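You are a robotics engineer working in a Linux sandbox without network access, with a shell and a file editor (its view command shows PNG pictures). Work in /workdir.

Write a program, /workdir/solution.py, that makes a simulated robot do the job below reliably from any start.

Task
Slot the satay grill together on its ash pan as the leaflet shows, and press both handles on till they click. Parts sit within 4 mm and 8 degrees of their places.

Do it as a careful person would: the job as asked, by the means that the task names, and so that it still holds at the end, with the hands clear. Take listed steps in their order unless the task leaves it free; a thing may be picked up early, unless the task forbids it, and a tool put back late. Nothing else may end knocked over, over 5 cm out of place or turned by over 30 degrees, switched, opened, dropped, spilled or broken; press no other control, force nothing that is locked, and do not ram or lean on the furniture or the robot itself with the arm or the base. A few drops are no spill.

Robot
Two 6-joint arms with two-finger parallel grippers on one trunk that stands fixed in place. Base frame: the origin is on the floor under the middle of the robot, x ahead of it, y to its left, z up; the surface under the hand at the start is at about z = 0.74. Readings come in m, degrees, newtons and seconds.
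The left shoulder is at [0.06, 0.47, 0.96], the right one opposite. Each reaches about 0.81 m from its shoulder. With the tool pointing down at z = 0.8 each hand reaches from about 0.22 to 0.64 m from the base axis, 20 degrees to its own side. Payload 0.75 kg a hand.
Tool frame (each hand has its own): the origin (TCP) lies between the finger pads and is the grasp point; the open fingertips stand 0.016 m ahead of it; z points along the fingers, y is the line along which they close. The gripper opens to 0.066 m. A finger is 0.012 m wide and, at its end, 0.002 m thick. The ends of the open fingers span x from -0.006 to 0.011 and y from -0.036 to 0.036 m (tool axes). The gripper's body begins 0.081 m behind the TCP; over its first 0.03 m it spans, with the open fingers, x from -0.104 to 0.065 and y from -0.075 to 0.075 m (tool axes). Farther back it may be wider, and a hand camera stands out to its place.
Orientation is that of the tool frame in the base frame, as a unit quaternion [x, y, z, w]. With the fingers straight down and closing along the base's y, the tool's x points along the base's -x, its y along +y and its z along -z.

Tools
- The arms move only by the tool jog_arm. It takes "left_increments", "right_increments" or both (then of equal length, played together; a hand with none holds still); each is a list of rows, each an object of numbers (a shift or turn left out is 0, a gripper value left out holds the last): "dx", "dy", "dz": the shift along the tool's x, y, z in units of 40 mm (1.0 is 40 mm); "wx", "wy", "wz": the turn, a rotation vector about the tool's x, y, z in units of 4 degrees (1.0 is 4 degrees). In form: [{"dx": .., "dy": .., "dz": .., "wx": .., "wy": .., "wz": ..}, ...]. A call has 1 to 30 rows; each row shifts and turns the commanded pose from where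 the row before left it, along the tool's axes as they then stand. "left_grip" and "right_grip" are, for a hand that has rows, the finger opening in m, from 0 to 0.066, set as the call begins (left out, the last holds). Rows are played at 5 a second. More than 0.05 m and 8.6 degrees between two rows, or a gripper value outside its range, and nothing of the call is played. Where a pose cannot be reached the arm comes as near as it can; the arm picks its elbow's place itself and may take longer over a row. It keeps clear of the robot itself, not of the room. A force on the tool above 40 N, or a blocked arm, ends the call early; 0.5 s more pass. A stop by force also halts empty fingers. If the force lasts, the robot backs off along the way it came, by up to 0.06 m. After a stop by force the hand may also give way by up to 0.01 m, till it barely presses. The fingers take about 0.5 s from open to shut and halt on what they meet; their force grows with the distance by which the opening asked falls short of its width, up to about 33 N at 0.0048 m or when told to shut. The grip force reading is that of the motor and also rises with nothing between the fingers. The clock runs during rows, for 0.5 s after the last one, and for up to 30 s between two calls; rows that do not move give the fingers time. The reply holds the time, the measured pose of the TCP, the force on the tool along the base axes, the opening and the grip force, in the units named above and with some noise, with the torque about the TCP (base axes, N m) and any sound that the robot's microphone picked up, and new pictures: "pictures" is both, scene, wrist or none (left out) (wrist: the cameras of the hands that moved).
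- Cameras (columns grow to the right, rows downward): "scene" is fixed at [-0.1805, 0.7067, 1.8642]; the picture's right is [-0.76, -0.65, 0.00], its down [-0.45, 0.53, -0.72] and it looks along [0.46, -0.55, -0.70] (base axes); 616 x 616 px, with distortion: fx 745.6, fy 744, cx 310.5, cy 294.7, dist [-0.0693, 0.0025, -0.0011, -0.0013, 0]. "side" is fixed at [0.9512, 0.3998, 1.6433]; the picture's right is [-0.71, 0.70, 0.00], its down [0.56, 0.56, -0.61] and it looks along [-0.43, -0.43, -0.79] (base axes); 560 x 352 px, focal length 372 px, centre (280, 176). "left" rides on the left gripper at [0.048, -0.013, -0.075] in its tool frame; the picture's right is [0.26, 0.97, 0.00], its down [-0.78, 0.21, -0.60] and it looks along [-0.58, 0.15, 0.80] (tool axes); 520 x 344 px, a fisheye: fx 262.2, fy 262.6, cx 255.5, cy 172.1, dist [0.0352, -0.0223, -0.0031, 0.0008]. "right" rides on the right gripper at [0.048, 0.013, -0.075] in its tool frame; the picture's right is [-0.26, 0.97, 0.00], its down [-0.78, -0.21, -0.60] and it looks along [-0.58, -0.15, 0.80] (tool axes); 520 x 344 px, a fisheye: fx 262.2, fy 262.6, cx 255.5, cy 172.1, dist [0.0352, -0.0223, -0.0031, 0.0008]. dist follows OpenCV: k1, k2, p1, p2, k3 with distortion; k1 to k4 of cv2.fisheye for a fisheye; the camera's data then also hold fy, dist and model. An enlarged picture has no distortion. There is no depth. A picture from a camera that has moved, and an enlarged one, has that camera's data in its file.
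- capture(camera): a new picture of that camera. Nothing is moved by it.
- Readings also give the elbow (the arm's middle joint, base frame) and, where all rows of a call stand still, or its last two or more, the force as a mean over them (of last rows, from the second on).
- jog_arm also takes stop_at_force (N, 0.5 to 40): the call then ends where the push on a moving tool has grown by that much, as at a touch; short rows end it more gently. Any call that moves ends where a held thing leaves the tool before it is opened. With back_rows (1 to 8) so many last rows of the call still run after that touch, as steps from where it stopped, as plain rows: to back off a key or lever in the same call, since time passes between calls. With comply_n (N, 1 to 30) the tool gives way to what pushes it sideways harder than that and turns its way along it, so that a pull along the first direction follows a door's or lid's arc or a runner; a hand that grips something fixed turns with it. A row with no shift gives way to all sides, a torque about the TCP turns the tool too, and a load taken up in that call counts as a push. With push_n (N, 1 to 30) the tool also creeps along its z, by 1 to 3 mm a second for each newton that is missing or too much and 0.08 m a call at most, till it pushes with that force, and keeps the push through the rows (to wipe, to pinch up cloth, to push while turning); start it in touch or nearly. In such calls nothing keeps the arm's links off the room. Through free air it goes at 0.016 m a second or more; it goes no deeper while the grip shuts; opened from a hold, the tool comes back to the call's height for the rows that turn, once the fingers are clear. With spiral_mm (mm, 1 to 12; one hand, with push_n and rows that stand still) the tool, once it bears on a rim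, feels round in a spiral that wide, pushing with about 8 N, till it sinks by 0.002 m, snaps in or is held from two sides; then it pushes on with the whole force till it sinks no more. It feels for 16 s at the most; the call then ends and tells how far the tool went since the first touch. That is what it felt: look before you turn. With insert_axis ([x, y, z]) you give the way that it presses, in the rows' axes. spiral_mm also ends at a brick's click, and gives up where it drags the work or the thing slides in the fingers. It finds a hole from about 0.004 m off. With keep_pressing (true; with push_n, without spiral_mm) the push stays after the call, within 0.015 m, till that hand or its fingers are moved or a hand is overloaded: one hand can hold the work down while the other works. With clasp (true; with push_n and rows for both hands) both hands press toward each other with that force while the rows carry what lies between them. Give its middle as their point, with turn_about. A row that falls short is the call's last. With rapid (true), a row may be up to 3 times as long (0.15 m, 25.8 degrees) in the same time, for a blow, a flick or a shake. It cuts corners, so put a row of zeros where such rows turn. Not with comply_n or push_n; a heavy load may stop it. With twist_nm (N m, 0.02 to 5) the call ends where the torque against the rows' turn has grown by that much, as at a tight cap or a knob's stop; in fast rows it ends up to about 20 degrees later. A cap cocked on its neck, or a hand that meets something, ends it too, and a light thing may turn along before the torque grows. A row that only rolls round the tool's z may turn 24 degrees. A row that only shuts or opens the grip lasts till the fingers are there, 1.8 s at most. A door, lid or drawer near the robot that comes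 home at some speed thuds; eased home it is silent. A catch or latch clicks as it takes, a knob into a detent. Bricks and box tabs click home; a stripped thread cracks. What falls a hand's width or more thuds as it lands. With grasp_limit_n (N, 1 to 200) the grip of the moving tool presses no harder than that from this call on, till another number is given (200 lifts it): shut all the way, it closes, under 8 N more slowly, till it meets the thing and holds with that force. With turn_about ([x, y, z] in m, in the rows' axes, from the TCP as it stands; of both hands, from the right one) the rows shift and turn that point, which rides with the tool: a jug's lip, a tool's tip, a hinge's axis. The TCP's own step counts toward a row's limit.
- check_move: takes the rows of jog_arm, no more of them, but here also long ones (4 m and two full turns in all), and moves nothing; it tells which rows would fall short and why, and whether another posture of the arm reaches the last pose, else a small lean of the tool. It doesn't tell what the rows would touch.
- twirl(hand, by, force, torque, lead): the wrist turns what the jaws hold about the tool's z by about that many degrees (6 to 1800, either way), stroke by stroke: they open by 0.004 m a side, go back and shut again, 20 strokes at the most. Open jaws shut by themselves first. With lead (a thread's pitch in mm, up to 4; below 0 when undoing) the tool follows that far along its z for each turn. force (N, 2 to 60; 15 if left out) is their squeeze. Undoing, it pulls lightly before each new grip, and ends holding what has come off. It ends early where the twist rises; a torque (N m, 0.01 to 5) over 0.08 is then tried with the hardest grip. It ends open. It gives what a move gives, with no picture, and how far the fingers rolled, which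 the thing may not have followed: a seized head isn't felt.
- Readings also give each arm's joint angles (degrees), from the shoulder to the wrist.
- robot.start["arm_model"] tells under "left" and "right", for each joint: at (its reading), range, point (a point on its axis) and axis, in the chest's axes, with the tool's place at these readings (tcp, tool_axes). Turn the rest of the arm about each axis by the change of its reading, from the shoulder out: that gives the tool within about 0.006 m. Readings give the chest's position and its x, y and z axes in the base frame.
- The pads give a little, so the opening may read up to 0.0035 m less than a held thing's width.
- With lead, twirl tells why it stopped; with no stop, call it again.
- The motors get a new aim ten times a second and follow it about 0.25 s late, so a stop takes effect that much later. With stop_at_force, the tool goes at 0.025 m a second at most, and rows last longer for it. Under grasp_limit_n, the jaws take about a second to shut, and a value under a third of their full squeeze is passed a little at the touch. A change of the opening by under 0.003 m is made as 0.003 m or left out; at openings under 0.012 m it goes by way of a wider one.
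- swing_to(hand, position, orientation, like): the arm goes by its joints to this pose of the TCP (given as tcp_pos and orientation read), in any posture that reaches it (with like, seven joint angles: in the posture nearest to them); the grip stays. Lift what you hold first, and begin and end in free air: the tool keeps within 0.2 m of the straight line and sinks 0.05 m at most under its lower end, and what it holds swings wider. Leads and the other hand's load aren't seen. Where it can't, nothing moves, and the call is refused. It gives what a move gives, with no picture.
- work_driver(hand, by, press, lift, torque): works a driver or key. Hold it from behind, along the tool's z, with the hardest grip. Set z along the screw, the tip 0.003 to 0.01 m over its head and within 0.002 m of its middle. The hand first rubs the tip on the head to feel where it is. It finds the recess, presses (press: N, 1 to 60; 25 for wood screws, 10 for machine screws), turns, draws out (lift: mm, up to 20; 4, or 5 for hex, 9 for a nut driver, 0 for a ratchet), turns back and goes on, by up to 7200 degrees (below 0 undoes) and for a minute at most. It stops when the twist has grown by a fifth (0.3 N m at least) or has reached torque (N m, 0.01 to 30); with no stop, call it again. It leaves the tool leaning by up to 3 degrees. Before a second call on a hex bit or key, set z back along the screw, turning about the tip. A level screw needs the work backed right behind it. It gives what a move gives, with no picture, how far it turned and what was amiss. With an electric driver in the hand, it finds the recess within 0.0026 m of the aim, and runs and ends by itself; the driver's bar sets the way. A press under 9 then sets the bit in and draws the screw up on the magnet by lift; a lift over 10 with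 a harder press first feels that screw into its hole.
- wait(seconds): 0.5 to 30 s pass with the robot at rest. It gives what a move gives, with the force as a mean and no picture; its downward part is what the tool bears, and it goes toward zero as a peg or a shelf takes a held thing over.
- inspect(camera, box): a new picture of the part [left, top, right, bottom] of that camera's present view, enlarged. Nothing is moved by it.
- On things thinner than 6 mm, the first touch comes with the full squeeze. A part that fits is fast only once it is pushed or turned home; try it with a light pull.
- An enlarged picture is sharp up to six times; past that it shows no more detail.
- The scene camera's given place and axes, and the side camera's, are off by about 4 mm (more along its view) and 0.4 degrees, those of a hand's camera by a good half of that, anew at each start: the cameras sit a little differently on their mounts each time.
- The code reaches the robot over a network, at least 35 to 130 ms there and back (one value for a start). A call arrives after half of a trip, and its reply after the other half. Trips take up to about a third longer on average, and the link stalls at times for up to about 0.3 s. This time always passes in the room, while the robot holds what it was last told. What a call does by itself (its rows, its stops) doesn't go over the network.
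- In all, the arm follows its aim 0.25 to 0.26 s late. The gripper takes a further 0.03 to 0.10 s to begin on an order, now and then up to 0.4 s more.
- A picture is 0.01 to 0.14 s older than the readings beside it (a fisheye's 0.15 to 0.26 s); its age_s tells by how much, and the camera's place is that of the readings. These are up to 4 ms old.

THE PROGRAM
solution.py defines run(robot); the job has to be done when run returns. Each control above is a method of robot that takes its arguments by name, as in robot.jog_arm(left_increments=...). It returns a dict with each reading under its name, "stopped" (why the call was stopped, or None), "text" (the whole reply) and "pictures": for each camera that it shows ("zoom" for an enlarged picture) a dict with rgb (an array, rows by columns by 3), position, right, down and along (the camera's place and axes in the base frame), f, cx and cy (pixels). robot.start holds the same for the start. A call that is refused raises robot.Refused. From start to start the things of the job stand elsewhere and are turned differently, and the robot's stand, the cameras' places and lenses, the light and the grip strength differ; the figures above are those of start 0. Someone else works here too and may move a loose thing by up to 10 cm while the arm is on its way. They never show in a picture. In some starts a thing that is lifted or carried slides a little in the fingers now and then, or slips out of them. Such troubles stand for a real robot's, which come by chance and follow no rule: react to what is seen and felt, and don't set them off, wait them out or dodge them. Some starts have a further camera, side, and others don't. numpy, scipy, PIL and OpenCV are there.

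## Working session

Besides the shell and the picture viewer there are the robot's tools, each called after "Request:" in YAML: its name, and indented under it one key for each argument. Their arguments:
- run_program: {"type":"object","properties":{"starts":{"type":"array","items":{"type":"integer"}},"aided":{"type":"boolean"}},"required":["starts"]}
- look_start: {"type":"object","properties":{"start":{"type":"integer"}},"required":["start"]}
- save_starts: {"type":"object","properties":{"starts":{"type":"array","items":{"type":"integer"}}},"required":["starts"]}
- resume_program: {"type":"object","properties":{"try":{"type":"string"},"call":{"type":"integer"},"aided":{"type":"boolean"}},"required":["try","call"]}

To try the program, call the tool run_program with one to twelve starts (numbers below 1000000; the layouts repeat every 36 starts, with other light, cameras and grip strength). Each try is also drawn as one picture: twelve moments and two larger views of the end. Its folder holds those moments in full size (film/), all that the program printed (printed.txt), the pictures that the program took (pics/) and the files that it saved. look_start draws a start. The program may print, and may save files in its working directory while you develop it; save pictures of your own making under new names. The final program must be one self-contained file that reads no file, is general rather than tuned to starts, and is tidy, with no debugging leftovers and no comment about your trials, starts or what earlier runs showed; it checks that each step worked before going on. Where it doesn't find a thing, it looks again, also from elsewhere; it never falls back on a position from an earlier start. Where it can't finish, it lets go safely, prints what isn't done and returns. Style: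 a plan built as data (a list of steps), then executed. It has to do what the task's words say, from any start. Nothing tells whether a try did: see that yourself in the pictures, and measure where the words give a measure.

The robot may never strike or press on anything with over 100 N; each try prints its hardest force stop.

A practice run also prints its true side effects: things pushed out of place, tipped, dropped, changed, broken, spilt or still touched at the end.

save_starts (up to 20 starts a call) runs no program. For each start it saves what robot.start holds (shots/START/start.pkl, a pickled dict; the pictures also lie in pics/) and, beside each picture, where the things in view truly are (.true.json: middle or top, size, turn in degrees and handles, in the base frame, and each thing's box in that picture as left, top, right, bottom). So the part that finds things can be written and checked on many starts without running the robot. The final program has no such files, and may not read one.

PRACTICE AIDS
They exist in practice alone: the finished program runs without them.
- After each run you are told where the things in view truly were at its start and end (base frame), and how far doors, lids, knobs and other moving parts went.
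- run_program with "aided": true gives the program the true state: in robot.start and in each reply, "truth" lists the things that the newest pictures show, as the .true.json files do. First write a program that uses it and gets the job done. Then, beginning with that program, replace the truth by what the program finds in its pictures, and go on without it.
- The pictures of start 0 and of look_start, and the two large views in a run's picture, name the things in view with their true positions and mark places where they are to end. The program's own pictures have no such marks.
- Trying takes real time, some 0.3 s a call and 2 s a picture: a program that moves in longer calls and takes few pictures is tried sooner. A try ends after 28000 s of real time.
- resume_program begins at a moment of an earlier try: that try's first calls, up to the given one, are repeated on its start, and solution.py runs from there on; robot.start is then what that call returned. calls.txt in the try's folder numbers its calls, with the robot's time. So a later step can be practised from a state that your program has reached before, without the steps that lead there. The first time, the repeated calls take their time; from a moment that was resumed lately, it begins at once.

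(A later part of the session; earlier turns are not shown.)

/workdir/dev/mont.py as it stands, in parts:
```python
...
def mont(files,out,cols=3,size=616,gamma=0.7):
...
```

Request:
run_program:
  starts: [1008,2018,3029,4039,5049,6059,7069,8081,9094,10115]

```text
start 1008: the program ran to its end; ended at 1033 s after 660 calls; force stops 0; side effects: none; picture: runs/045_start1008/film.png
truly, at the start (base frame, m): end plate middle [0.44, 0.18, 0.802], turned -90.0 degrees; end plate middle [0.44, 0.32, 0.802], turned -90.0 degrees; dividing plate middle [0.44, 0.25, 0.781], turned -90.0 degrees; side plate middle [0.622, 0.265, 0.784], turned -90.0 degrees; side plate middle [0.562, 0.265, 0.784], turned -90.0 degrees; charcoal grate middle [0.598, -0.24, 0.773], turned -90.0 degrees; charcoal grate middle [0.684, -0.38, 0.769], turned -121.0 degrees; grill bar middle [0.444, -0.193, 0.754], turned -90.0 degrees; grill bar middle [0.444, -0.231, 0.754], turned -90.0 degrees; grill bar middle [0.339, -0.202, 0.746], turned -5.0 degrees; grill bar middle [0.444, -0.307, 0.754], turned -90.0 degrees; grill bar middle [0.444, -0.345, 0.754], turned -90.0 degrees; wooden handle middle [0.479, -0.429, 0.762], turned 98.0 degrees; wooden handle middle [0.361, -0.412, 0.762], turned -125.0 degrees; grill kitting board middle [0.51, -0.025, 0.753], turned -90.0 degrees; ash pan middle [0.525, -0.025, 0.76], turned -90.0 degrees
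truly, at the end (base frame, m): end plate middle [0.525, 0.075, 0.808], turned -90.0 degrees; end plate middle [0.525, -0.125, 0.808], turned -90.0 degrees; dividing plate middle [0.525, -0.025, 0.787], turned 90.0 degrees; side plate middle [0.478, -0.025, 0.806], turned -90.0 degrees; side plate middle [0.573, -0.025, 0.806], turned -90.0 degrees; charcoal grate middle [0.525, -0.076, 0.779], turned -90.0 degrees; charcoal grate middle [0.527, 0.025, 0.779], turned -90.0 degrees; grill bar middle [0.526, -0.062, 0.839], turned -90.0 degrees; grill bar middle [0.525, 0.047, 0.839], turned 90.0 degrees; grill bar middle [0.525, -0.097, 0.839], turned 97.0 degrees; grill bar middle [0.526, -0.026, 0.839], turned 90.0 degrees; grill bar middle [0.526, 0.01, 0.839], turned -90.0 degrees; wooden handle middle [0.525, -0.125, 0.856], turned -90.0 degrees; wooden handle middle [0.525, 0.074, 0.856], turned 90.0 degrees
The grill is together and both handles have clicked.

start 2018: the program ran to its end; ended at 1083 s after 701 calls; force stops 0; side effects: none; picture: runs/045_start2018/film.png
truly, at the start (base frame, m): end plate middle [0.44, 0.18, 0.802], turned -90.0 degrees; end plate middle [0.44, 0.32, 0.802], turned -90.0 degrees; dividing plate middle [0.44, 0.25, 0.781], turned -90.0 degrees; side plate middle [0.622, 0.265, 0.784], turned -90.0 degrees; side plate middle [0.562, 0.265, 0.784], turned -90.0 degrees; charcoal grate middle [0.609, -0.252, 0.773], turned -136.0 degrees; charcoal grate middle [0.642, -0.39, 0.769], turned -95.0 degrees; grill bar middle [0.451, -0.218, 0.754], turned 80.0 degrees; grill bar middle [0.465, -0.465, 0.744], turned -89.0 degrees; grill bar middle [0.337, -0.216, 0.744], turned -177.0 degrees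; grill bar middle [0.444, -0.307, 0.754], turned -90.0 degrees; grill bar middle [0.48, -0.349, 0.754], turned -82.0 degrees; wooden handle middle [0.34, -0.362, 0.76], turned -135.0 degrees; wooden handle middle [0.532, -0.417, 0.762], turned 92.0 degrees; grill kitting board middle [0.51, -0.025, 0.753], turned -90.0 degrees; ash pan middle [0.525, -0.025, 0.76], turned -90.0 degrees
truly, at the end (base frame, m): end plate middle [0.525, -0.125, 0.808], turned 90.0 degrees; end plate middle [0.525, 0.075, 0.808], turned 90.0 degrees; dividing plate middle [0.525, -0.025, 0.787], turned 90.0 degrees; side plate middle [0.478, -0.025, 0.806], turned -90.0 degrees; side plate middle [0.572, -0.025, 0.806], turned -90.0 degrees; charcoal grate middle [0.527, -0.075, 0.779], turned -90.0 degrees; charcoal grate middle [0.523, 0.026, 0.779], turned -90.0 degrees; grill bar middle [0.525, 0.047, 0.839], turned -90.0 degrees; grill bar middle [0.524, -0.097, 0.839], turned -90.0 degrees; grill bar middle [0.524, -0.061, 0.839], turned 116.0 degrees; grill bar middle [0.525, 0.011, 0.839], turned -90.0 degrees; grill bar middle [0.526, -0.025, 0.839], turned 90.0 degrees; wooden handle middle [0.525, 0.075, 0.856], turned 91.0 degrees; wooden handle middle [0.525, -0.125, 0.856], turned -90.0 degrees
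The grill is together and both handles have clicked.

start 3029: the program ran to its end; ended at 1167 s after 749 calls; force stops 0; side effects: none; picture: runs/045_start3029/film.png
truly, at the start (base frame, m): end plate middle [0.44, 0.18, 0.802], turned -90.0 degrees; end plate middle [0.44, 0.32, 0.802], turned -90.0 degrees; dividing plate middle [0.44, 0.25, 0.781], turned -90.0 degrees; side plate middle [0.622, 0.265, 0.784], turned -90.0 degrees; side plate middle [0.562, 0.265, 0.784], turned -90.0 degrees; charcoal grate middle [0.598, -0.24, 0.773], turned -90.0 degrees; charcoal grate middle [0.569, -0.383, 0.773], turned -173.0 degrees; grill bar middle [0.444, -0.193, 0.754], turned -90.0 degrees; grill bar middle [0.444, -0.231, 0.754], turned -90.0 degrees; grill bar middle [0.444, -0.269, 0.754], turned -90.0 degrees; grill bar middle [0.394, -0.295, 0.754], turned -90.0 degrees; grill bar middle [0.339, -0.186, 0.75], turned -15.0 degrees; wooden handle middle [0.425, -0.356, 0.762], turned 53.0 degrees; wooden handle middle [0.493, -0.487, 0.751], turned -125.0 degrees; grill kitting board middle [0.51, -0.025, 0.753], turned -90.0 degrees; ash pan middle [0.525, -0.025, 0.76], turned -90.0 degrees
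truly, at the end (base frame, m): end plate middle [0.525, 0.075, 0.808], turned -90.0 degrees; end plate middle [0.524, -0.125, 0.808], turned -90.0 degrees; dividing plate middle [0.525, -0.025, 0.787], turned 90.0 degrees; side plate middle [0.478, -0.025, 0.806], turned -90.0 degrees; side plate middle [0.571, -0.026, 0.806], turned -90.0 degrees; charcoal grate middle [0.525, 0.024, 0.779], turned -90.0 degrees; charcoal grate middle [0.525, -0.075, 0.779], turned 90.0 degrees; grill bar middle [0.525, 0.011, 0.839], turned -90.0 degrees; grill bar middle [0.525, -0.026, 0.839], turned -90.0 degrees; grill bar middle [0.525, 0.046, 0.839], turned -90.0 degrees; grill bar middle [0.524, -0.062, 0.839], turned -90.0 degrees; grill bar middle [0.525, -0.097, 0.839], turned -90.0 degrees; wooden handle middle [0.524, -0.125, 0.856], turned -91.0 degrees; wooden handle middle [0.525, 0.074, 0.856], turned -91.0 degrees
Trying the inner right bar again: the bar slipped out of the right hand.
The grill is together and both handles have clicked.

start 4039: the program ran to its end; ended at 965 s after 661 calls; force stops 0; side effects: none; picture: runs/045_start4039/film.png
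truly, at the start (base frame, m): end plate middle [0.39, 0.13, 0.802], turned -90.0 degrees; end plate middle [0.39, 0.27, 0.802], turned -90.0 degrees; dividing plate middle [0.39, 0.2, 0.781], turned -90.0 degrees; side plate middle [0.572, 0.215, 0.784], turned -90.0 degrees; side plate middle [0.512, 0.215, 0.784], turned -90.0 degrees; charcoal grate middle [0.536, -0.279, 0.773], turned -172.0 degrees; charcoal grate middle [0.589, -0.508, 0.769], turned -32.0 degrees; grill bar middle [0.325, -0.237, 0.754], turned -83.0 degrees; grill bar middle [0.394, -0.281, 0.754], turned -90.0 degrees; grill bar middle [0.384, -0.332, 0.754], turned 87.0 degrees; grill bar middle [0.394, -0.357, 0.754], turned -90.0 degrees; grill bar middle [0.394, -0.395, 0.754], turned -90.0 degrees; wooden handle middle [0.443, -0.51, 0.761], turned 178.0 degrees; wooden handle middle [0.34, -0.458, 0.762], turned 35.0 degrees; ash pan middle [0.475, -0.075, 0.76], turned -90.0 degrees; grill kitting board middle [0.46, -0.075, 0.753], turned -90.0 degrees
truly, at the end (base frame, m): end plate middle [0.475, 0.025, 0.808], turned 90.0 degrees; end plate middle [0.475, -0.175, 0.808], turned -90.0 degrees; dividing plate middle [0.475, -0.075, 0.787], turned 90.0 degrees; side plate middle [0.428, -0.075, 0.806], turned -90.0 degrees; side plate middle [0.522, -0.075, 0.806], turned -90.0 degrees; charcoal grate middle [0.475, -0.126, 0.779], turned 90.0 degrees; charcoal grate middle [0.476, -0.025, 0.779], turned 90.0 degrees; grill bar middle [0.475, -0.039, 0.839], turned -90.0 degrees; grill bar middle [0.475, -0.003, 0.839], turned 90.0 degrees; grill bar middle [0.475, -0.111, 0.839], turned 90.0 degrees; grill bar middle [0.475, -0.147, 0.839], turned 90.0 degrees; grill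 bar middle [0.474, -0.075, 0.839], turned 90.0 degrees; wooden handle middle [0.475, 0.025, 0.856], turned -91.0 degrees; wooden handle middle [0.475, -0.175, 0.856], turned 90.0 degrees; green work t-shirt middle [0.643, 0.492, 0.784], its own corners (two of the hem, then the upper outer ends) [[0.737, 0.5, 0.743], [0.633, 0.474, 0.742], [0.724, 0.621, 0.752], [0.712, 0.433, 0.741]], the middle of its top edge [0.533, 0.524, 0.745], 12% lying open
The grill is together and both handles have clicked.

start 5049: the program ran to its end; ended at 1069 s after 703 calls; force stops 0; side effects: none; picture: runs/045_start5049/film.png
truly, at the start (base frame, m): end plate middle [0.44, 0.18, 0.802], turned -90.0 degrees; end plate middle [0.44, 0.32, 0.802], turned -90.0 degrees; dividing plate middle [0.44, 0.25, 0.781], turned -90.0 degrees; side plate middle [0.622, 0.265, 0.784], turned -90.0 degrees; side plate middle [0.562, 0.265, 0.784], turned -90.0 degrees; charcoal grate middle [0.588, -0.286, 0.773], turned 93.0 degrees; charcoal grate middle [0.637, -0.455, 0.769], turned 53.0 degrees; grill bar middle [0.444, -0.193, 0.754], turned -90.0 degrees; grill bar middle [0.435, -0.443, 0.754], turned -129.0 degrees; grill bar middle [0.333, -0.256, 0.744], turned -5.0 degrees; grill bar middle [0.344, -0.451, 0.744], turned -176.0 degrees; grill bar middle [0.439, -0.306, 0.754], turned 98.0 degrees; wooden handle middle [0.686, -0.289, 0.759], turned 64.0 degrees; wooden handle middle [0.58, -0.197, 0.762], turned 115.0 degrees; grill kitting board middle [0.51, -0.025, 0.753], turned -90.0 degrees; ash pan middle [0.525, -0.025, 0.76], turned -90.0 degrees
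truly, at the end (base frame, m): end plate middle [0.525, -0.125, 0.808], turned 90.0 degrees; end plate middle [0.526, 0.075, 0.808], turned 90.0 degrees; dividing plate middle [0.526, -0.025, 0.787], turned 90.0 degrees; side plate middle [0.478, -0.025, 0.806], turned -90.0 degrees; side plate middle [0.573, -0.025, 0.806], turned -90.0 degrees; charcoal grate middle [0.524, -0.075, 0.779], turned 90.0 degrees; charcoal grate middle [0.525, 0.025, 0.779], turned 90.0 degrees; grill bar middle [0.525, 0.047, 0.839], turned 91.0 degrees; grill bar middle [0.525, 0.011, 0.839], turned -90.0 degrees; grill bar middle [0.526, -0.096, 0.839], turned -2.0 degrees; grill bar middle [0.527, -0.061, 0.839], turned 90.0 degrees; grill bar middle [0.526, -0.024, 0.839], turned -90.0 degrees; wooden handle middle [0.526, 0.075, 0.856], turned -90.0 degrees; wooden handle middle [0.525, -0.125, 0.856], turned 90.0 degrees
The grill is together and both handles have clicked.

start 6059: the program ran to its end; ended at 1064 s after 678 calls; force stops 0; side effects: none; picture: runs/045_start6059/film.png
truly, at the start (base frame, m): end plate middle [0.44, 0.18, 0.802], turned -90.0 degrees; end plate middle [0.44, 0.32, 0.802], turned -90.0 degrees; dividing plate middle [0.44, 0.25, 0.781], turned -90.0 degrees; side plate middle [0.622, 0.265, 0.784], turned -90.0 degrees; side plate middle [0.562, 0.265, 0.784], turned -90.0 degrees; charcoal grate middle [0.598, -0.24, 0.773], turned -90.0 degrees; charcoal grate middle [0.648, -0.361, 0.773], turned 151.0 degrees; grill bar middle [0.335, -0.412, 0.744], turned -1.0 degrees; grill bar middle [0.525, -0.468, 0.752], turned -162.0 degrees; grill bar middle [0.353, -0.18, 0.754], turned 170.0 degrees; grill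 bar middle [0.39, -0.282, 0.754], turned 87.0 degrees; grill bar middle [0.444, -0.345, 0.754], turned -90.0 degrees; wooden handle middle [0.483, -0.296, 0.762], turned -173.0 degrees; wooden handle middle [0.403, -0.414, 0.762], turned 175.0 degrees; grill kitting board middle [0.51, -0.025, 0.753], turned -90.0 degrees; ash pan middle [0.525, -0.025, 0.76], turned -90.0 degrees
truly, at the end (base frame, m): end plate middle [0.525, 0.075, 0.808], turned -90.0 degrees; end plate middle [0.524, -0.125, 0.808], turned -90.0 degrees; dividing plate middle [0.525, -0.025, 0.787], turned 90.0 degrees; side plate middle [0.477, -0.025, 0.806], turned -90.0 degrees; side plate middle [0.572, -0.025, 0.806], turned -90.0 degrees; charcoal grate middle [0.526, 0.024, 0.779], turned -90.0 degrees; charcoal grate middle [0.525, -0.076, 0.779], turned 90.0 degrees; grill bar middle [0.525, -0.097, 0.839], turned 90.0 degrees; grill bar middle [0.524, -0.061, 0.839], turned -90.0 degrees; grill bar middle [0.523, -0.025, 0.839], turned -90.0 degrees; grill bar middle [0.524, 0.011, 0.839], turned 90.0 degrees; grill bar middle [0.525, 0.047, 0.839], turned 90.0 degrees; wooden handle middle [0.524, -0.125, 0.856], turned 90.0 degrees; wooden handle middle [0.525, 0.076, 0.856], turned 90.0 degrees
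The grill is together and both handles have clicked.

start 7069: the program ran to its end; ended at 1704 s after 1301 calls; force stops 34, the hardest at 47 N; side effects: none; picture: runs/045_start7069/film.png
truly, at the start (base frame, m): end plate middle [0.44, 0.18, 0.802], turned -90.0 degrees; end plate middle [0.44, 0.32, 0.802], turned -90.0 degrees; dividing plate middle [0.44, 0.25, 0.781], turned -90.0 degrees; side plate middle [0.622, 0.265, 0.784], turned -90.0 degrees; side plate middle [0.562, 0.265, 0.784], turned -90.0 degrees; charcoal grate middle [0.626, -0.262, 0.773], turned 18.0 degrees; charcoal grate middle [0.608, -0.422, 0.773], turned -78.0 degrees; grill bar middle [0.335, -0.447, 0.75], turned -18.0 degrees; grill bar middle [0.41, -0.357, 0.754], turned -92.0 degrees; grill bar middle [0.444, -0.269, 0.754], turned -90.0 degrees; grill bar middle [0.328, -0.257, 0.744], turned -175.0 degrees; grill bar middle [0.36, -0.146, 0.754], turned 74.0 degrees; wooden handle middle [0.485, -0.48, 0.751], turned -154.0 degrees; wooden handle middle [0.414, -0.41, 0.762], turned 0.0 degrees; grill kitting board middle [0.51, -0.025, 0.753], turned -90.0 degrees; ash pan middle [0.525, -0.025, 0.76], turned -90.0 degrees
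truly, at the end (base frame, m): end plate middle [0.526, -0.125, 0.808], turned 90.0 degrees; end plate middle [0.524, 0.075, 0.808], turned 90.0 degrees; dividing plate middle [0.525, -0.025, 0.787], turned -90.0 degrees; side plate middle [0.478, -0.025, 0.806], turned -90.0 degrees; side plate middle [0.572, -0.025, 0.806], turned -90.0 degrees; charcoal grate middle [0.524, 0.024, 0.779], turned 90.0 degrees; charcoal grate middle [0.524, -0.075, 0.779], turned -90.0 degrees; grill bar middle [0.525, 0.047, 0.839], turned -90.0 degrees; grill bar middle [0.526, -0.061, 0.839], turned 90.0 degrees; grill bar middle [0.525, 0.011, 0.839], turned -90.0 degrees; grill bar middle [0.525, -0.097, 0.839], turned -90.0 degrees; grill bar middle [0.525, -0.025, 0.839], turned 90.0 degrees; wooden handle middle [0.485, -0.48, 0.751], turned -154.0 degrees; wooden handle middle [0.526, -0.125, 0.856], turned 90.0 degrees
Trying the outer left bar again: the bar slipped out of the right hand.
Trouble: the right handle does not come to sit
Not in place: right handle, left handle

start 8081: the program ran to its end; ended at 1006 s after 672 calls; force stops 0; side effects: none; picture: runs/045_start8081/film.png
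truly, at the start (base frame, m): end plate middle [0.44, 0.18, 0.802], turned -90.0 degrees; end plate middle [0.44, 0.32, 0.802], turned -90.0 degrees; dividing plate middle [0.44, 0.25, 0.781], turned -90.0 degrees; side plate middle [0.622, 0.265, 0.784], turned -90.0 degrees; side plate middle [0.562, 0.265, 0.784], turned -90.0 degrees; charcoal grate middle [0.598, -0.24, 0.773], turned -90.0 degrees; charcoal grate middle [0.598, -0.37, 0.773], turned -90.0 degrees; grill bar middle [0.444, -0.193, 0.754], turned -90.0 degrees; grill bar middle [0.341, -0.256, 0.751], turned -23.0 degrees; grill bar middle [0.444, -0.269, 0.754], turned -90.0 degrees; grill bar middle [0.576, -0.458, 0.753], turned 72.0 degrees; grill bar middle [0.444, -0.345, 0.754], turned -90.0 degrees; wooden handle middle [0.366, -0.467, 0.759], turned -52.0 degrees; wooden handle middle [0.316, -0.375, 0.751], turned -178.0 degrees; grill kitting board middle [0.51, -0.025, 0.753], turned -90.0 degrees; ash pan middle [0.525, -0.025, 0.76], turned -90.0 degrees
truly, at the end (base frame, m): end plate middle [0.525, 0.075, 0.808], turned 90.0 degrees; end plate middle [0.525, -0.125, 0.808], turned -90.0 degrees; dividing plate middle [0.525, -0.025, 0.787], turned -90.0 degrees; side plate middle [0.478, -0.025, 0.806], turned -90.0 degrees; side plate middle [0.572, -0.025, 0.806], turned -90.0 degrees; charcoal grate middle [0.527, 0.025, 0.779], turned -90.0 degrees; charcoal grate middle [0.524, -0.075, 0.779], turned -90.0 degrees; grill bar middle [0.526, 0.047, 0.839], turned 90.0 degrees; grill bar middle [0.524, -0.061, 0.839], turned 90.0 degrees; grill bar middle [0.525, 0.011, 0.839], turned -90.0 degrees; grill bar middle [0.525, -0.097, 0.839], turned -90.0 degrees; grill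 bar middle [0.525, -0.025, 0.839], turned 90.0 degrees; wooden handle middle [0.525, -0.125, 0.856], turned 90.0 degrees; wooden handle middle [0.525, 0.075, 0.856], turned 90.0 degrees; green work t-shirt middle [0.693, 0.542, 0.784], its own corners (two of the hem, then the upper outer ends) [[0.787, 0.55, 0.743], [0.683, 0.524, 0.742], [0.774, 0.671, 0.752], [0.762, 0.483, 0.741]], the middle of its top edge [0.583, 0.574, 0.745], 12% lying open
The grill is together and both handles have clicked.

start 9094: the program ran to its end; ended at 2432 s after 1789 calls; force stops 0; side effects: none; picture: runs/045_start9094/film.png
truly, at the start (base frame, m): end plate middle [0.49, 0.13, 0.802], turned -90.0 degrees; end plate middle [0.49, 0.27, 0.802], turned -90.0 degrees; dividing plate middle [0.49, 0.2, 0.781], turned -90.0 degrees; side plate middle [0.672, 0.215, 0.784], turned -90.0 degrees; side plate middle [0.612, 0.215, 0.784], turned -90.0 degrees; charcoal grate middle [0.648, -0.29, 0.773], turned -90.0 degrees; charcoal grate middle [0.669, -0.467, 0.773], turned -37.0 degrees; grill bar middle [0.494, -0.243, 0.754], turned -90.0 degrees; grill bar middle [0.425, -0.5, 0.754], turned -170.0 degrees; grill bar middle [0.507, -0.318, 0.754], turned 73.0 degrees; grill bar middle [0.519, -0.478, 0.754], turned -109.0 degrees; grill bar middle [0.494, -0.395, 0.754], turned -90.0 degrees; wooden handle middle [0.403, -0.284, 0.762], turned 8.0 degrees; wooden handle middle [0.616, -0.37, 0.762], turned 73.0 degrees; grill kitting board middle [0.56, -0.075, 0.753], turned -90.0 degrees; ash pan middle [0.575, -0.075, 0.76], turned -90.0 degrees
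truly, at the end (base frame, m): end plate middle [0.528, 0.025, 0.808], turned -85.0 degrees; end plate middle [0.544, -0.175, 0.808], turned 95.0 degrees; dividing plate middle [0.536, -0.075, 0.787], turned 95.0 degrees; side plate middle [0.49, -0.079, 0.806], turned -85.0 degrees; side plate middle [0.584, -0.071, 0.806], turned -85.0 degrees; charcoal grate middle [0.532, -0.027, 0.779], turned 95.0 degrees; charcoal grate middle [0.54, -0.126, 0.779], turned 95.0 degrees; grill bar middle [0.542, -0.147, 0.839], turned -85.0 degrees; grill bar middle [0.533, -0.04, 0.839], turned -85.0 degrees; grill bar middle [0.532, -0.003, 0.839], turned 95.0 degrees; grill bar middle [0.539, -0.111, 0.839], turned 95.0 degrees; grill bar middle [0.536, -0.075, 0.839], turned 95.0 degrees; wooden handle middle [0.545, -0.175, 0.856], turned -85.0 degrees; wooden handle middle [0.528, 0.025, 0.857], turned 95.0 degrees
Trying the left handle again: the handle is not seen where it was.
Trying the left handle again: no handle is within reach.
Trying the left handle again: no handle is within reach.
Trying the left handle again: no handle is within reach.
Trying the left handle again: no handle is within reach.
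Trying the left handle again: no handle is within reach.
Trying the left handle again: no handle is within reach.
Trying the left handle again: no handle is within reach.
Trouble: no handle is within reach
Not in place: left handle

start 10115: the program ran to its end; ended at 1295 s after 776 calls; force stops 0; side effects: none; picture: runs/045_start10115/film.png
truly, at the start (base frame, m): end plate middle [0.49, 0.18, 0.802], turned -90.0 degrees; end plate middle [0.49, 0.32, 0.802], turned -90.0 degrees; dividing plate middle [0.49, 0.25, 0.781], turned -90.0 degrees; side plate middle [0.672, 0.265, 0.784], turned -90.0 degrees; side plate middle [0.612, 0.265, 0.784], turned -90.0 degrees; charcoal grate middle [0.632, -0.231, 0.773], turned 0.0 degrees; charcoal grate middle [0.65, -0.446, 0.773], turned 92.0 degrees; grill bar middle [0.468, -0.185, 0.754], turned 85.0 degrees; grill bar middle [0.738, -0.388, 0.744], turned -101.0 degrees; grill bar middle [0.494, -0.269, 0.754], turned -90.0 degrees; grill bar middle [0.406, -0.281, 0.754], turned -6.0 degrees; grill bar middle [0.494, -0.345, 0.754], turned -90.0 degrees; wooden handle middle [0.492, -0.412, 0.762], turned 12.0 degrees; wooden handle middle [0.429, -0.429, 0.762], turned -134.0 degrees; grill kitting board middle [0.56, -0.025, 0.753], turned -90.0 degrees; ash pan middle [0.575, -0.025, 0.76], turned -90.0 degrees
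truly, at the end (base frame, m): end plate middle [0.533, 0.074, 0.808], turned -86.0 degrees; end plate middle [0.548, -0.125, 0.808], turned -86.0 degrees; dividing plate middle [0.541, -0.025, 0.787], turned 94.0 degrees; side plate middle [0.493, -0.029, 0.806], turned -86.0 degrees; side plate middle [0.587, -0.022, 0.806], turned -86.0 degrees; charcoal grate middle [0.543, -0.076, 0.779], turned -85.0 degrees; charcoal grate middle [0.536, 0.025, 0.779], turned 94.0 degrees; grill bar middle [0.535, 0.046, 0.839], turned -86.0 degrees; grill bar middle [0.545, -0.097, 0.839], turned 169.0 degrees; grill bar middle [0.539, -0.026, 0.839], turned 95.0 degrees; grill bar middle [0.542, -0.061, 0.839], turned 94.0 degrees; grill bar middle [0.54, 0.01, 0.839], turned -86.0 degrees; wooden handle middle [0.548, -0.125, 0.856], turned -86.0 degrees; wooden handle middle [0.533, 0.074, 0.856], turned 94.0 degrees
The grill is together and both handles have clicked.
```

```bash
cd /workdir; for r in runs/045_*; do echo "== $r"; grep -av '^$' $r/printed.txt | cut -c1-150; done
```

```text
== runs/045_start1008
The grill is together and both handles have clicked.
== runs/045_start10115
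The grill is together and both handles have clicked.
== runs/045_start2018
The grill is together and both handles have clicked.
== runs/045_start3029
Trying the inner right bar again: the bar slipped out of the right hand.
The grill is together and both handles have clicked.
== runs/045_start4039
The grill is together and both handles have clicked.
== runs/045_start5049
The grill is together and both handles have clicked.
== runs/045_start6059
The grill is together and both handles have clicked.
== runs/045_start7069
Trying the outer left bar again: the bar slipped out of the right hand.
Trouble: the right handle does not come to sit
Not in place: right handle, left handle
== runs/045_start8081
The grill is together and both handles have clicked.
== runs/045_start9094
Trying the left handle again: the handle is not seen where it was.
Trying the left handle again: no handle is within reach.
Trying the left handle again: no handle is within reach.
Trying the left handle again: no handle is within reach.
Trying the left handle again: no handle is within reach.
Trying the left handle again: no handle is within reach.
Trying the left handle again: no handle is within reach.
Trying the left handle again: no handle is within reach.
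Trouble: no handle is within reach
Not in place: left handle
```

```bash
cd /workdir; ls runs/045_start7069 runs/045_start7069/pics | head -12; ls runs/045_start7069/pics | wc -l; python3 - <<'EOF'
import itertools
for r,a,b in (('045_start7069',575,720),('045_start9094',640,760)):
    L=[l.split() for l in open(f'runs/{r}/calls.txt')]
    print(r,L[700])
    print(' '.join(f"{g[0][0]}@{g[0][1]}:{k[:3]}x{len(g)}" for k,g in ((k,list(g)) for k,g in itertools.groupby(L[a:b],key=lambda l:'look' if l[3] in('inspect','capture') else l[3]))))
EOF
```

```text
runs/045_start7069:
calls.txt
film
film.png
pics
printed.txt
solution.py

runs/045_start7069/pics:
000_left.json
000_left.png
000_right.json
870
045_start7069 ['701', '1069.1', 's', 'jog_arm']
576@932.0:loox2 578@940.1:jogx2 580@941.1:loox3 583@942.9:jogx9 592@958.4:loox4 596@961.5:jogx5 601@968.2:loox4 605@970.4:jogx5 610@976.0:loox4 614@983.2:jogx2 616@984.2:loox3 619@986.1:jogx13 632@1002.9:loox3 635@1004.5:jogx2 637@1005.5:loox3 640@1007.3:jogx12 652@1022.7:loox3 655@1024.5:jogx2 657@1025.5:loox3 660@1027.3:jogx13 673@1043.8:loox3 676@1045.8:jogx2 678@1046.7:loox3 681@1048.8:jogx12 693@1064.3:loox3 696@1066.1:jogx2 698@1067.1:loox3 701@1069.1:jogx12 713@1085.0:loox3 716@1087.0:jogx2 718@1088.0:loox3
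045_start9094 ['701', '1111.0', 's', 'jog_arm']
641@1006.3:jogx2 643@1007.2:loox3 646@1009.1:jogx12 658@1036.1:loox4 662@1040.6:jogx8 670@1063.0:loox4 674@1065.8:jogx5 679@1072.2:loox4 683@1079.8:jogx4 687@1091.5:loox3 690@1095.9:jogx3 693@1097.9:loox1 694@1102.2:jogx3 697@1104.2:loox1 698@1106.5:jogx2 700@1107.5:loox1 701@1111.0:jogx2 703@1113.8:loox6 709@1123.7:jogx2 711@1124.7:loox1 712@1126.8:jogx2 714@1127.8:loox1 715@1130.2:jogx2 717@1131.2:loox1 718@1133.4:jogx2 720@1134.3:loox1 721@1136.8:jogx1 722@1136.9:loox8 730@1144.7:jogx2 732@1145.6:loox1 733@1150.0:jogx2 735@1150.9:loox1 736@1155.3:jogx2 738@1156.3:loox1 739@1159.6:jogx1 740@1159.8:loox6 746@1168.5:jogx2 748@1169.5:loox1 749@1175.3:jogx2 751@1176.3:loox1 752@1180.7:jogx2 754@1181.7:loox1 755@1185.0:jogx2 757@1186.0:loox1 758@1190.5:jogx2 760@1191.4:loox1
```

View /workdir/runs/045_start9094/film.png

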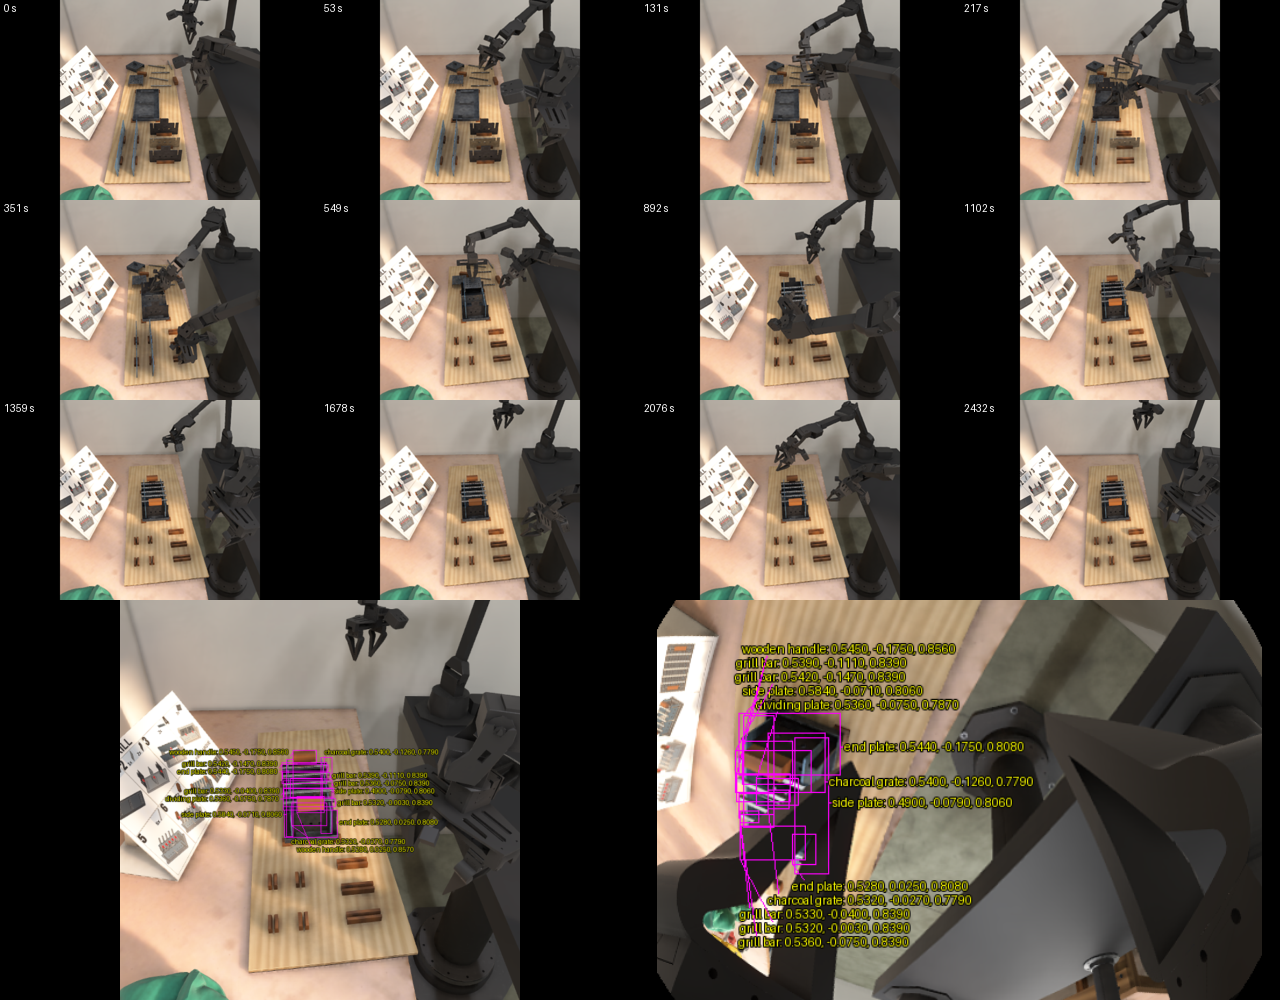

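```bash
cd /workdir && python3 - <<'EOF'
import glob,os,cv2,sys
sys.path.insert(0,'dev')
from mont import mont
r='045_start9094'
L=[l.split() for l in open(f'runs/{r}/calls.txt')]
looks=[int(l[0]) for l in L if l[3] in('inspect','capture')]
F=sorted(glob.glob(f'runs/{r}/pics/*.png'),key=lambda f:int(os.path.basename(f).split('_')[0]))
F=[f for f in F if not os.path.basename(f).startswith('000')]
print(len(looks),len(F))
sel=[(n,F[looks.index(n)]) for n in (679,680,681,687,688,689,693,697,700)];print(sel)
mont([cv2.imread(f) for n,f in sel],'v/a9094.png',3,520,1.0)
EOF
cat src/35_finding.py
```

```text
862 862
[(679, 'runs/045_start9094/pics/730_right.png'), (680, 'runs/045_start9094/pics/731_zoom.png'), (681, 'runs/045_start9094/pics/732_zoom.png'), (687, 'runs/045_start9094/pics/738_zoom.png'), (688, 'runs/045_start9094/pics/739_zoom.png'), (689, 'runs/045_start9094/pics/740_zoom.png'), (693, 'runs/045_start9094/pics/744_right.png'), (697, 'runs/045_start9094/pics/749_left.png'), (700, 'runs/045_start9094/pics/752_left.png')]
# ---------------------------------------------------------------------------- finding

def likeness(tints, material):
    """Log likelihood that these colours, taken beside the board's, are those of a material."""
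    stray = STRAYS[material]
    span, miss = (LEVEL - UPRIGHT)[material] / stray, (tints - UPRIGHT[material]) / stray
    share = np.clip((miss * span).sum(-1) / np.maximum((span * span).sum(-1), 1e-6), 0, 1)
    return -3.5 * np.log1p(((miss - share[..., None] * span) ** 2).sum(-1) / 4) - np.log(stray).sum(-1)


class Stains:
    """For each cell of a view, how much more it looks like a material than like what should be there.

    For a slender part, any streak on the bare board or table counts as well.
    """

    CELL = 3

    def __init__(self, view, things, material, slender, points):
        self.eye, self.grid = view.frame.pose[:3, 3], view.size // self.CELL
        columns, rows = self.grid * self.CELL
        cells = cv2.resize(view.rgb[:rows, :columns], tuple(self.grid), interpolation=cv2.INTER_AREA)
        tints = tint(cells).reshape(-1, 3)
        self.rays = view.rays((np.indices(self.grid).T.reshape(-1, 2) + 0.5) * self.CELL - 0.5)
        hits = cast(things + view.blinds, self.eye, self.rays)
        names = np.array(list(MATERIALS))[hits.material]
        ground = np.isin(names, ("board", "table")) & (hits.normal[:, 2] > 0.9)
        if ground.any():
            casts = tints[ground] - LEVEL[hits.material[ground]]
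            tints -= np.median(casts[casts[:, 0] >= np.quantile(casts[:, 0], 0.3)], axis=0)
        self.stain = (np.clip(likeness(tints, material) - likeness(tints, hits.material), -2, 2) / 2).astype("f")
        if slender:
            radius = round(0.013 * view.focal[0] / np.linalg.norm(self.eye - points.mean(0)) / self.CELL)
            streaks = (tint(cells) - tint(cv2.medianBlur(cells.astype("B"), 2 * radius + 1))) / (0.15, 0.08, 0.04)
            self.stain = np.maximum(self.stain, np.minimum(np.linalg.norm(streaks, axis=2).ravel() * ground - 1, 0.7))
        depth = np.where(self.grown(np.isin(names, ("robot", "paper", "unknown")), 5), 0, hits.distance)
        self.cells, self.shown = np.zeros(len(points), "i"), np.zeros(len(points), bool)
        for some in np.array_split(np.arange(len(points)), 40):
            pixels = view.project(points[some])
            shown = view.shows(pixels, self.CELL) & (ground.sum() > 500)
            self.cells[some] = np.where(shown, ((pixels + 0.5) // self.CELL) @ (1, self.grid[0]), 0)
            self.shown[some] = shown & (np.linalg.norm(points[some] - self.eye, axis=1) < depth[self.cells[some]] + MM)

    def grown(self, mask, cells):
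        return cv2.dilate(mask.astype("B").reshape(self.grid[::-1]), np.ones((cells, cells))).ravel() > 0

    def explain(self, part):
        """Wipe out the stain that a part accounts for."""
        self.stain[self.grown(cast([part], self.eye, self.rays).body == 0, 3)] = -0.2

    def before_points(self):
        return self.stain[self.cells] * self.shown


def level_doubt(T, sideways, yaw, height=0.1, tilt=0.2):
    """Doubt about a thing at T that may have slid and turned on what it rests on."""
    return carried(spread((sideways, sideways, height), (tilt, tilt, yaw)), pose(axes=T[:3, :3]))


def settle(part, things):
    """Let a part come to rest on the things under it, if that moves it only a little. Tells whether so."""
    shape, T = part.shape, part.pose
    for _ in range(3):
        points, middle = apply(T, shape.point[::2]), apply(T, shape.middle)
        floor = np.full(len(points), BOARD_TOP + TABLE.high[2])
        for thing in things:
            if thing is not part and thing.traced:
                heights = np.arange(-12, 9)[:, None] * MM + np.round(points[:, 2], 3)
                probes = apply(inverse(thing.pose), points * (1, 1, 0) + (heights - 0.5 * MM)[..., None] * Z)
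                inside = thing.shape.outside_box(probes) < 0
                inside[inside] = thing.shape.outside(probes[inside]).min(1, initial=1) < 0
                floor = np.maximum(floor, (heights * inside).max(0))
        lifts = np.c_[np.ones(len(points)), np.cross(points - middle, Z)[:, :2]]
        rise, *tip = linprog([1, 0, 0], -lifts, points[:, 2] - floor, bounds=[(-1, 1)] + [(-0.3, 0.3)] * 2).x
        T = pose(middle) @ twist([0, 0, rise, *tip, 0]) @ pose(-middle) @ T
    near = np.linalg.norm(apply(T, shape.box) - apply(part.pose, shape.box), axis=1).mean() < 5.5 * MM
    if near:
        part.local = part.local @ inverse(part.pose) @ T
    return near


def falls(part, things, count):
    """So many poses in which a falling part may meet these things, from straight down to wide of that."""
    shakes = np.random.default_rng(0).normal(0, (0.026, 0.026, 0, 0.4, 0.4, 0.3), (count, 6))
    for shake in shakes * np.sqrt(np.linspace(0, 1, count))[:, None]:
        T = shifted(part.shape.spun(part.pose, twist(shake * (0, 0, 0, 1, 1, 1))), shake[:3])
        above = T[:3, 3] + 20 * Z
        rays = apply(T, part.shape.point[::2]) - above
        depths = cast(things, above, unit(rays)).distance - np.linalg.norm(rays, axis=1)
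        yield shifted(T, -depths.min(initial=0.4) * Z)


class Hunt:
    """A search for parts of one kind in a box: first by their colour in all views, then by their edges."""

    VOXEL = 3 * MM

    def __init__(self, kind, views, things, low, high):
        self.kind, self.shape, self.views, self.things, self.low = kind, SHAPES[kind], views, list(things), low
        self.size = np.ceil((high - low) / self.VOXEL).astype(int)
        self.points = low.astype("f") + np.indices(self.size, "f").reshape(3, -1).T * self.VOXEL
        self.random, self.filling = np.random.default_rng(0), self.shape.filling(60) - self.shape.middle
        self.stains = [Stains(view, things, self.shape.material[0], kind == "bar", self.points) for view in views]
        self.penalty = np.zeros(len(self.points), "f")
        for thing in things:
            if thing.shape in (BOARD, TABLE):
                corners = apply(thing.pose, thing.shape.corners[0])
                self.penalty[((self.points > corners.min(0) - Z) & (self.points < corners.max(0) - MM)).all(1)] = 1

    def merits(self, clue, places, turns):
        cells = np.rint((self.filling @ turns.as_matrix().swapaxes(1, 2) + (places - self.low)[:, None]) / self.VOXEL)
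        inside = ((cells >= 0) & (cells < self.size)).all(-1)
        clues = clue[np.ravel_multi_index(cells.astype(int).T, self.size, mode="clip").T]
        return np.where(inside, clues, -0.5).mean(1)

    def guess(self):
        """The best pose by colour that a round of random trials comes to, and its merit."""
        stain, shown = sum(s.before_points() for s in self.stains), sum(s.shown for s in self.stains)
        clue = (stain - 0.2) / (shown + 0.5) - self.penalty
        random, odds = self.random, np.maximum(clue, 0) ** 3 + 1e-9
        faces = Rotation.from_euler("x", 90 * random.choice(4, (6000, 1), p=(0.4, 0.25, 0.1, 0.25)), degrees=True)
        turns = Rotation.from_euler("z", random.uniform(0, 2 * np.pi, (6000, 1))) * faces
        turns = Rotation.from_rotvec(random.normal(0, 0.5, (6000, 3)) * (random.random((6000, 1)) < 0.3)) * turns
        places = random.choice(self.points, 6000, p=odds / odds.sum()) - turns.apply(random.choice(self.filling, 6000))
        for scale, keep in zip(np.geomspace(1, 0.08, 14), np.geomspace(150, 1, 14).round().astype(int)):
            tilts = np.arccos(np.abs(turns.as_matrix()[:, 2]).max(1).clip(0, 1))
            merits = self.merits(clue, places, turns) - 0.15 * tilts
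            broods = merits.reshape(-1, 25)
            fittest = (broods.argmax(1) + 25 * np.arange(len(broods)))[np.argsort(-broods.max(1))[:keep]].repeat(25)
            shake = random.normal(0, scale, (len(fittest), 6)) * (np.arange(len(fittest)) % 25 > 0)[:, None]
            places = places[fittest] + shake[:, :3] * (8 * MM, 8 * MM, 4 * MM)
            turns = Rotation.from_rotvec(shake[:, 3:] * (0.1, 0.1, 0.25)) * turns[fittest]
        return pose(places[0], turns[0].as_matrix()) @ pose(-self.shape.middle), merits.max()

    def match(self, part):
        """Fit a part to the views; these may give a little."""
        views = [view.frozen(view.blinds, view.frame.doubt) for view in self.views
                 if view.shows(view.project(part.pose[:3, 3]), -40)]
        return fit(views, self.things + [part], [part] + [view.frame for view in views], [part], guesses=20, rounds=4)

    def trial(self, T):
        """Fit a part from this pose. It scores the less, the less it could lie like that."""
        part = Frame(T, shape=self.shape, doubt=spread(3, 4), kind=self.kind)
        score = 0.6 * self.match(part)
        if settle(part, self.things):
            part.doubt = level_doubt(part.pose, 2, 2)
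            score = self.match(part)
        body = apply(part.pose, self.filling + self.shape.middle)
        buried = max(np.mean(t.shape.outside(apply(inverse(t.pose), body)).min(1) < -MM) for t in self.things)
        return score * (buried < 0.15 and clearance([part], self.things) < 4 * MM), part

    def best_trial(self, T):
        return max((self.trial(self.shape.spun(T, move)) for move in ALIKE[self.kind]), key=lambda trial: trial[0])

    def next(self, look_at):
        """The likeliest part that is not yet known, or None. A doubtful one gets a closer look."""
        T, merit = self.guess()
        tried = [self.shape.outside_box(apply(inverse(T), some)) < 4 * MM for some in np.array_split(self.points, 40)]
        self.penalty[np.concatenate(tried)] += 0.3
        if merit < 0.15:
            return None
        if self.kind in SMALL:
            T = self.shape.spun(T, turned(X, -np.arctan2(T[2, 1], T[2, 2]) / DEG))
        score, part = self.best_trial(T)
        log('  hunt', self.kind, round(merit, 2), [round(score)], round(part.seen), round(part.match, 2), apply(part.pose, self.shape.middle) / MM)
        if score > 10 and part.match > 0.45 and (score < 45 or part.match < 0.75):
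            self.views.append(look_at(apply(part.pose, self.shape.box)))
            score, part = self.best_trial(part.pose)
            log('  closer', [round(score)], round(part.seen), round(part.match, 2), apply(part.pose, self.shape.middle) / MM)
        if score < 30 or part.match < (0.5 if score > 120 else 0.62):
            return None
        for stains in self.stains:
            stains.explain(part)
        self.things.append(part)
        return part


def slot_shades(views, bodies, T):
    """How much darker a handle's underside is along its middle, were the handle at T, in the views that show it."""
    points = apply(T, np.stack(np.meshgrid(np.arange(-15, 16, 5), np.arange(-8, 9), 0), -1)[:, :, 0] * MM)
    shades = []
    for view in views:
        facing = unit((view.frame.pose - T)[:3, 3]) @ T[:3, 2] < -0.35
        if facing and visible(view, bodies, points[4:-4].reshape(-1, 3)).mean() > 0.8:
            light = np.median(tint(view.colours(view.project(points)))[..., 0], axis=1)
            light = np.convolve(light, np.ones(2) / 2, "valid")
            shades.append(max(min(light[:k].max(), light[k:].max()) - light[k] for k in range(4, len(light) - 4)))
    return shades
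```

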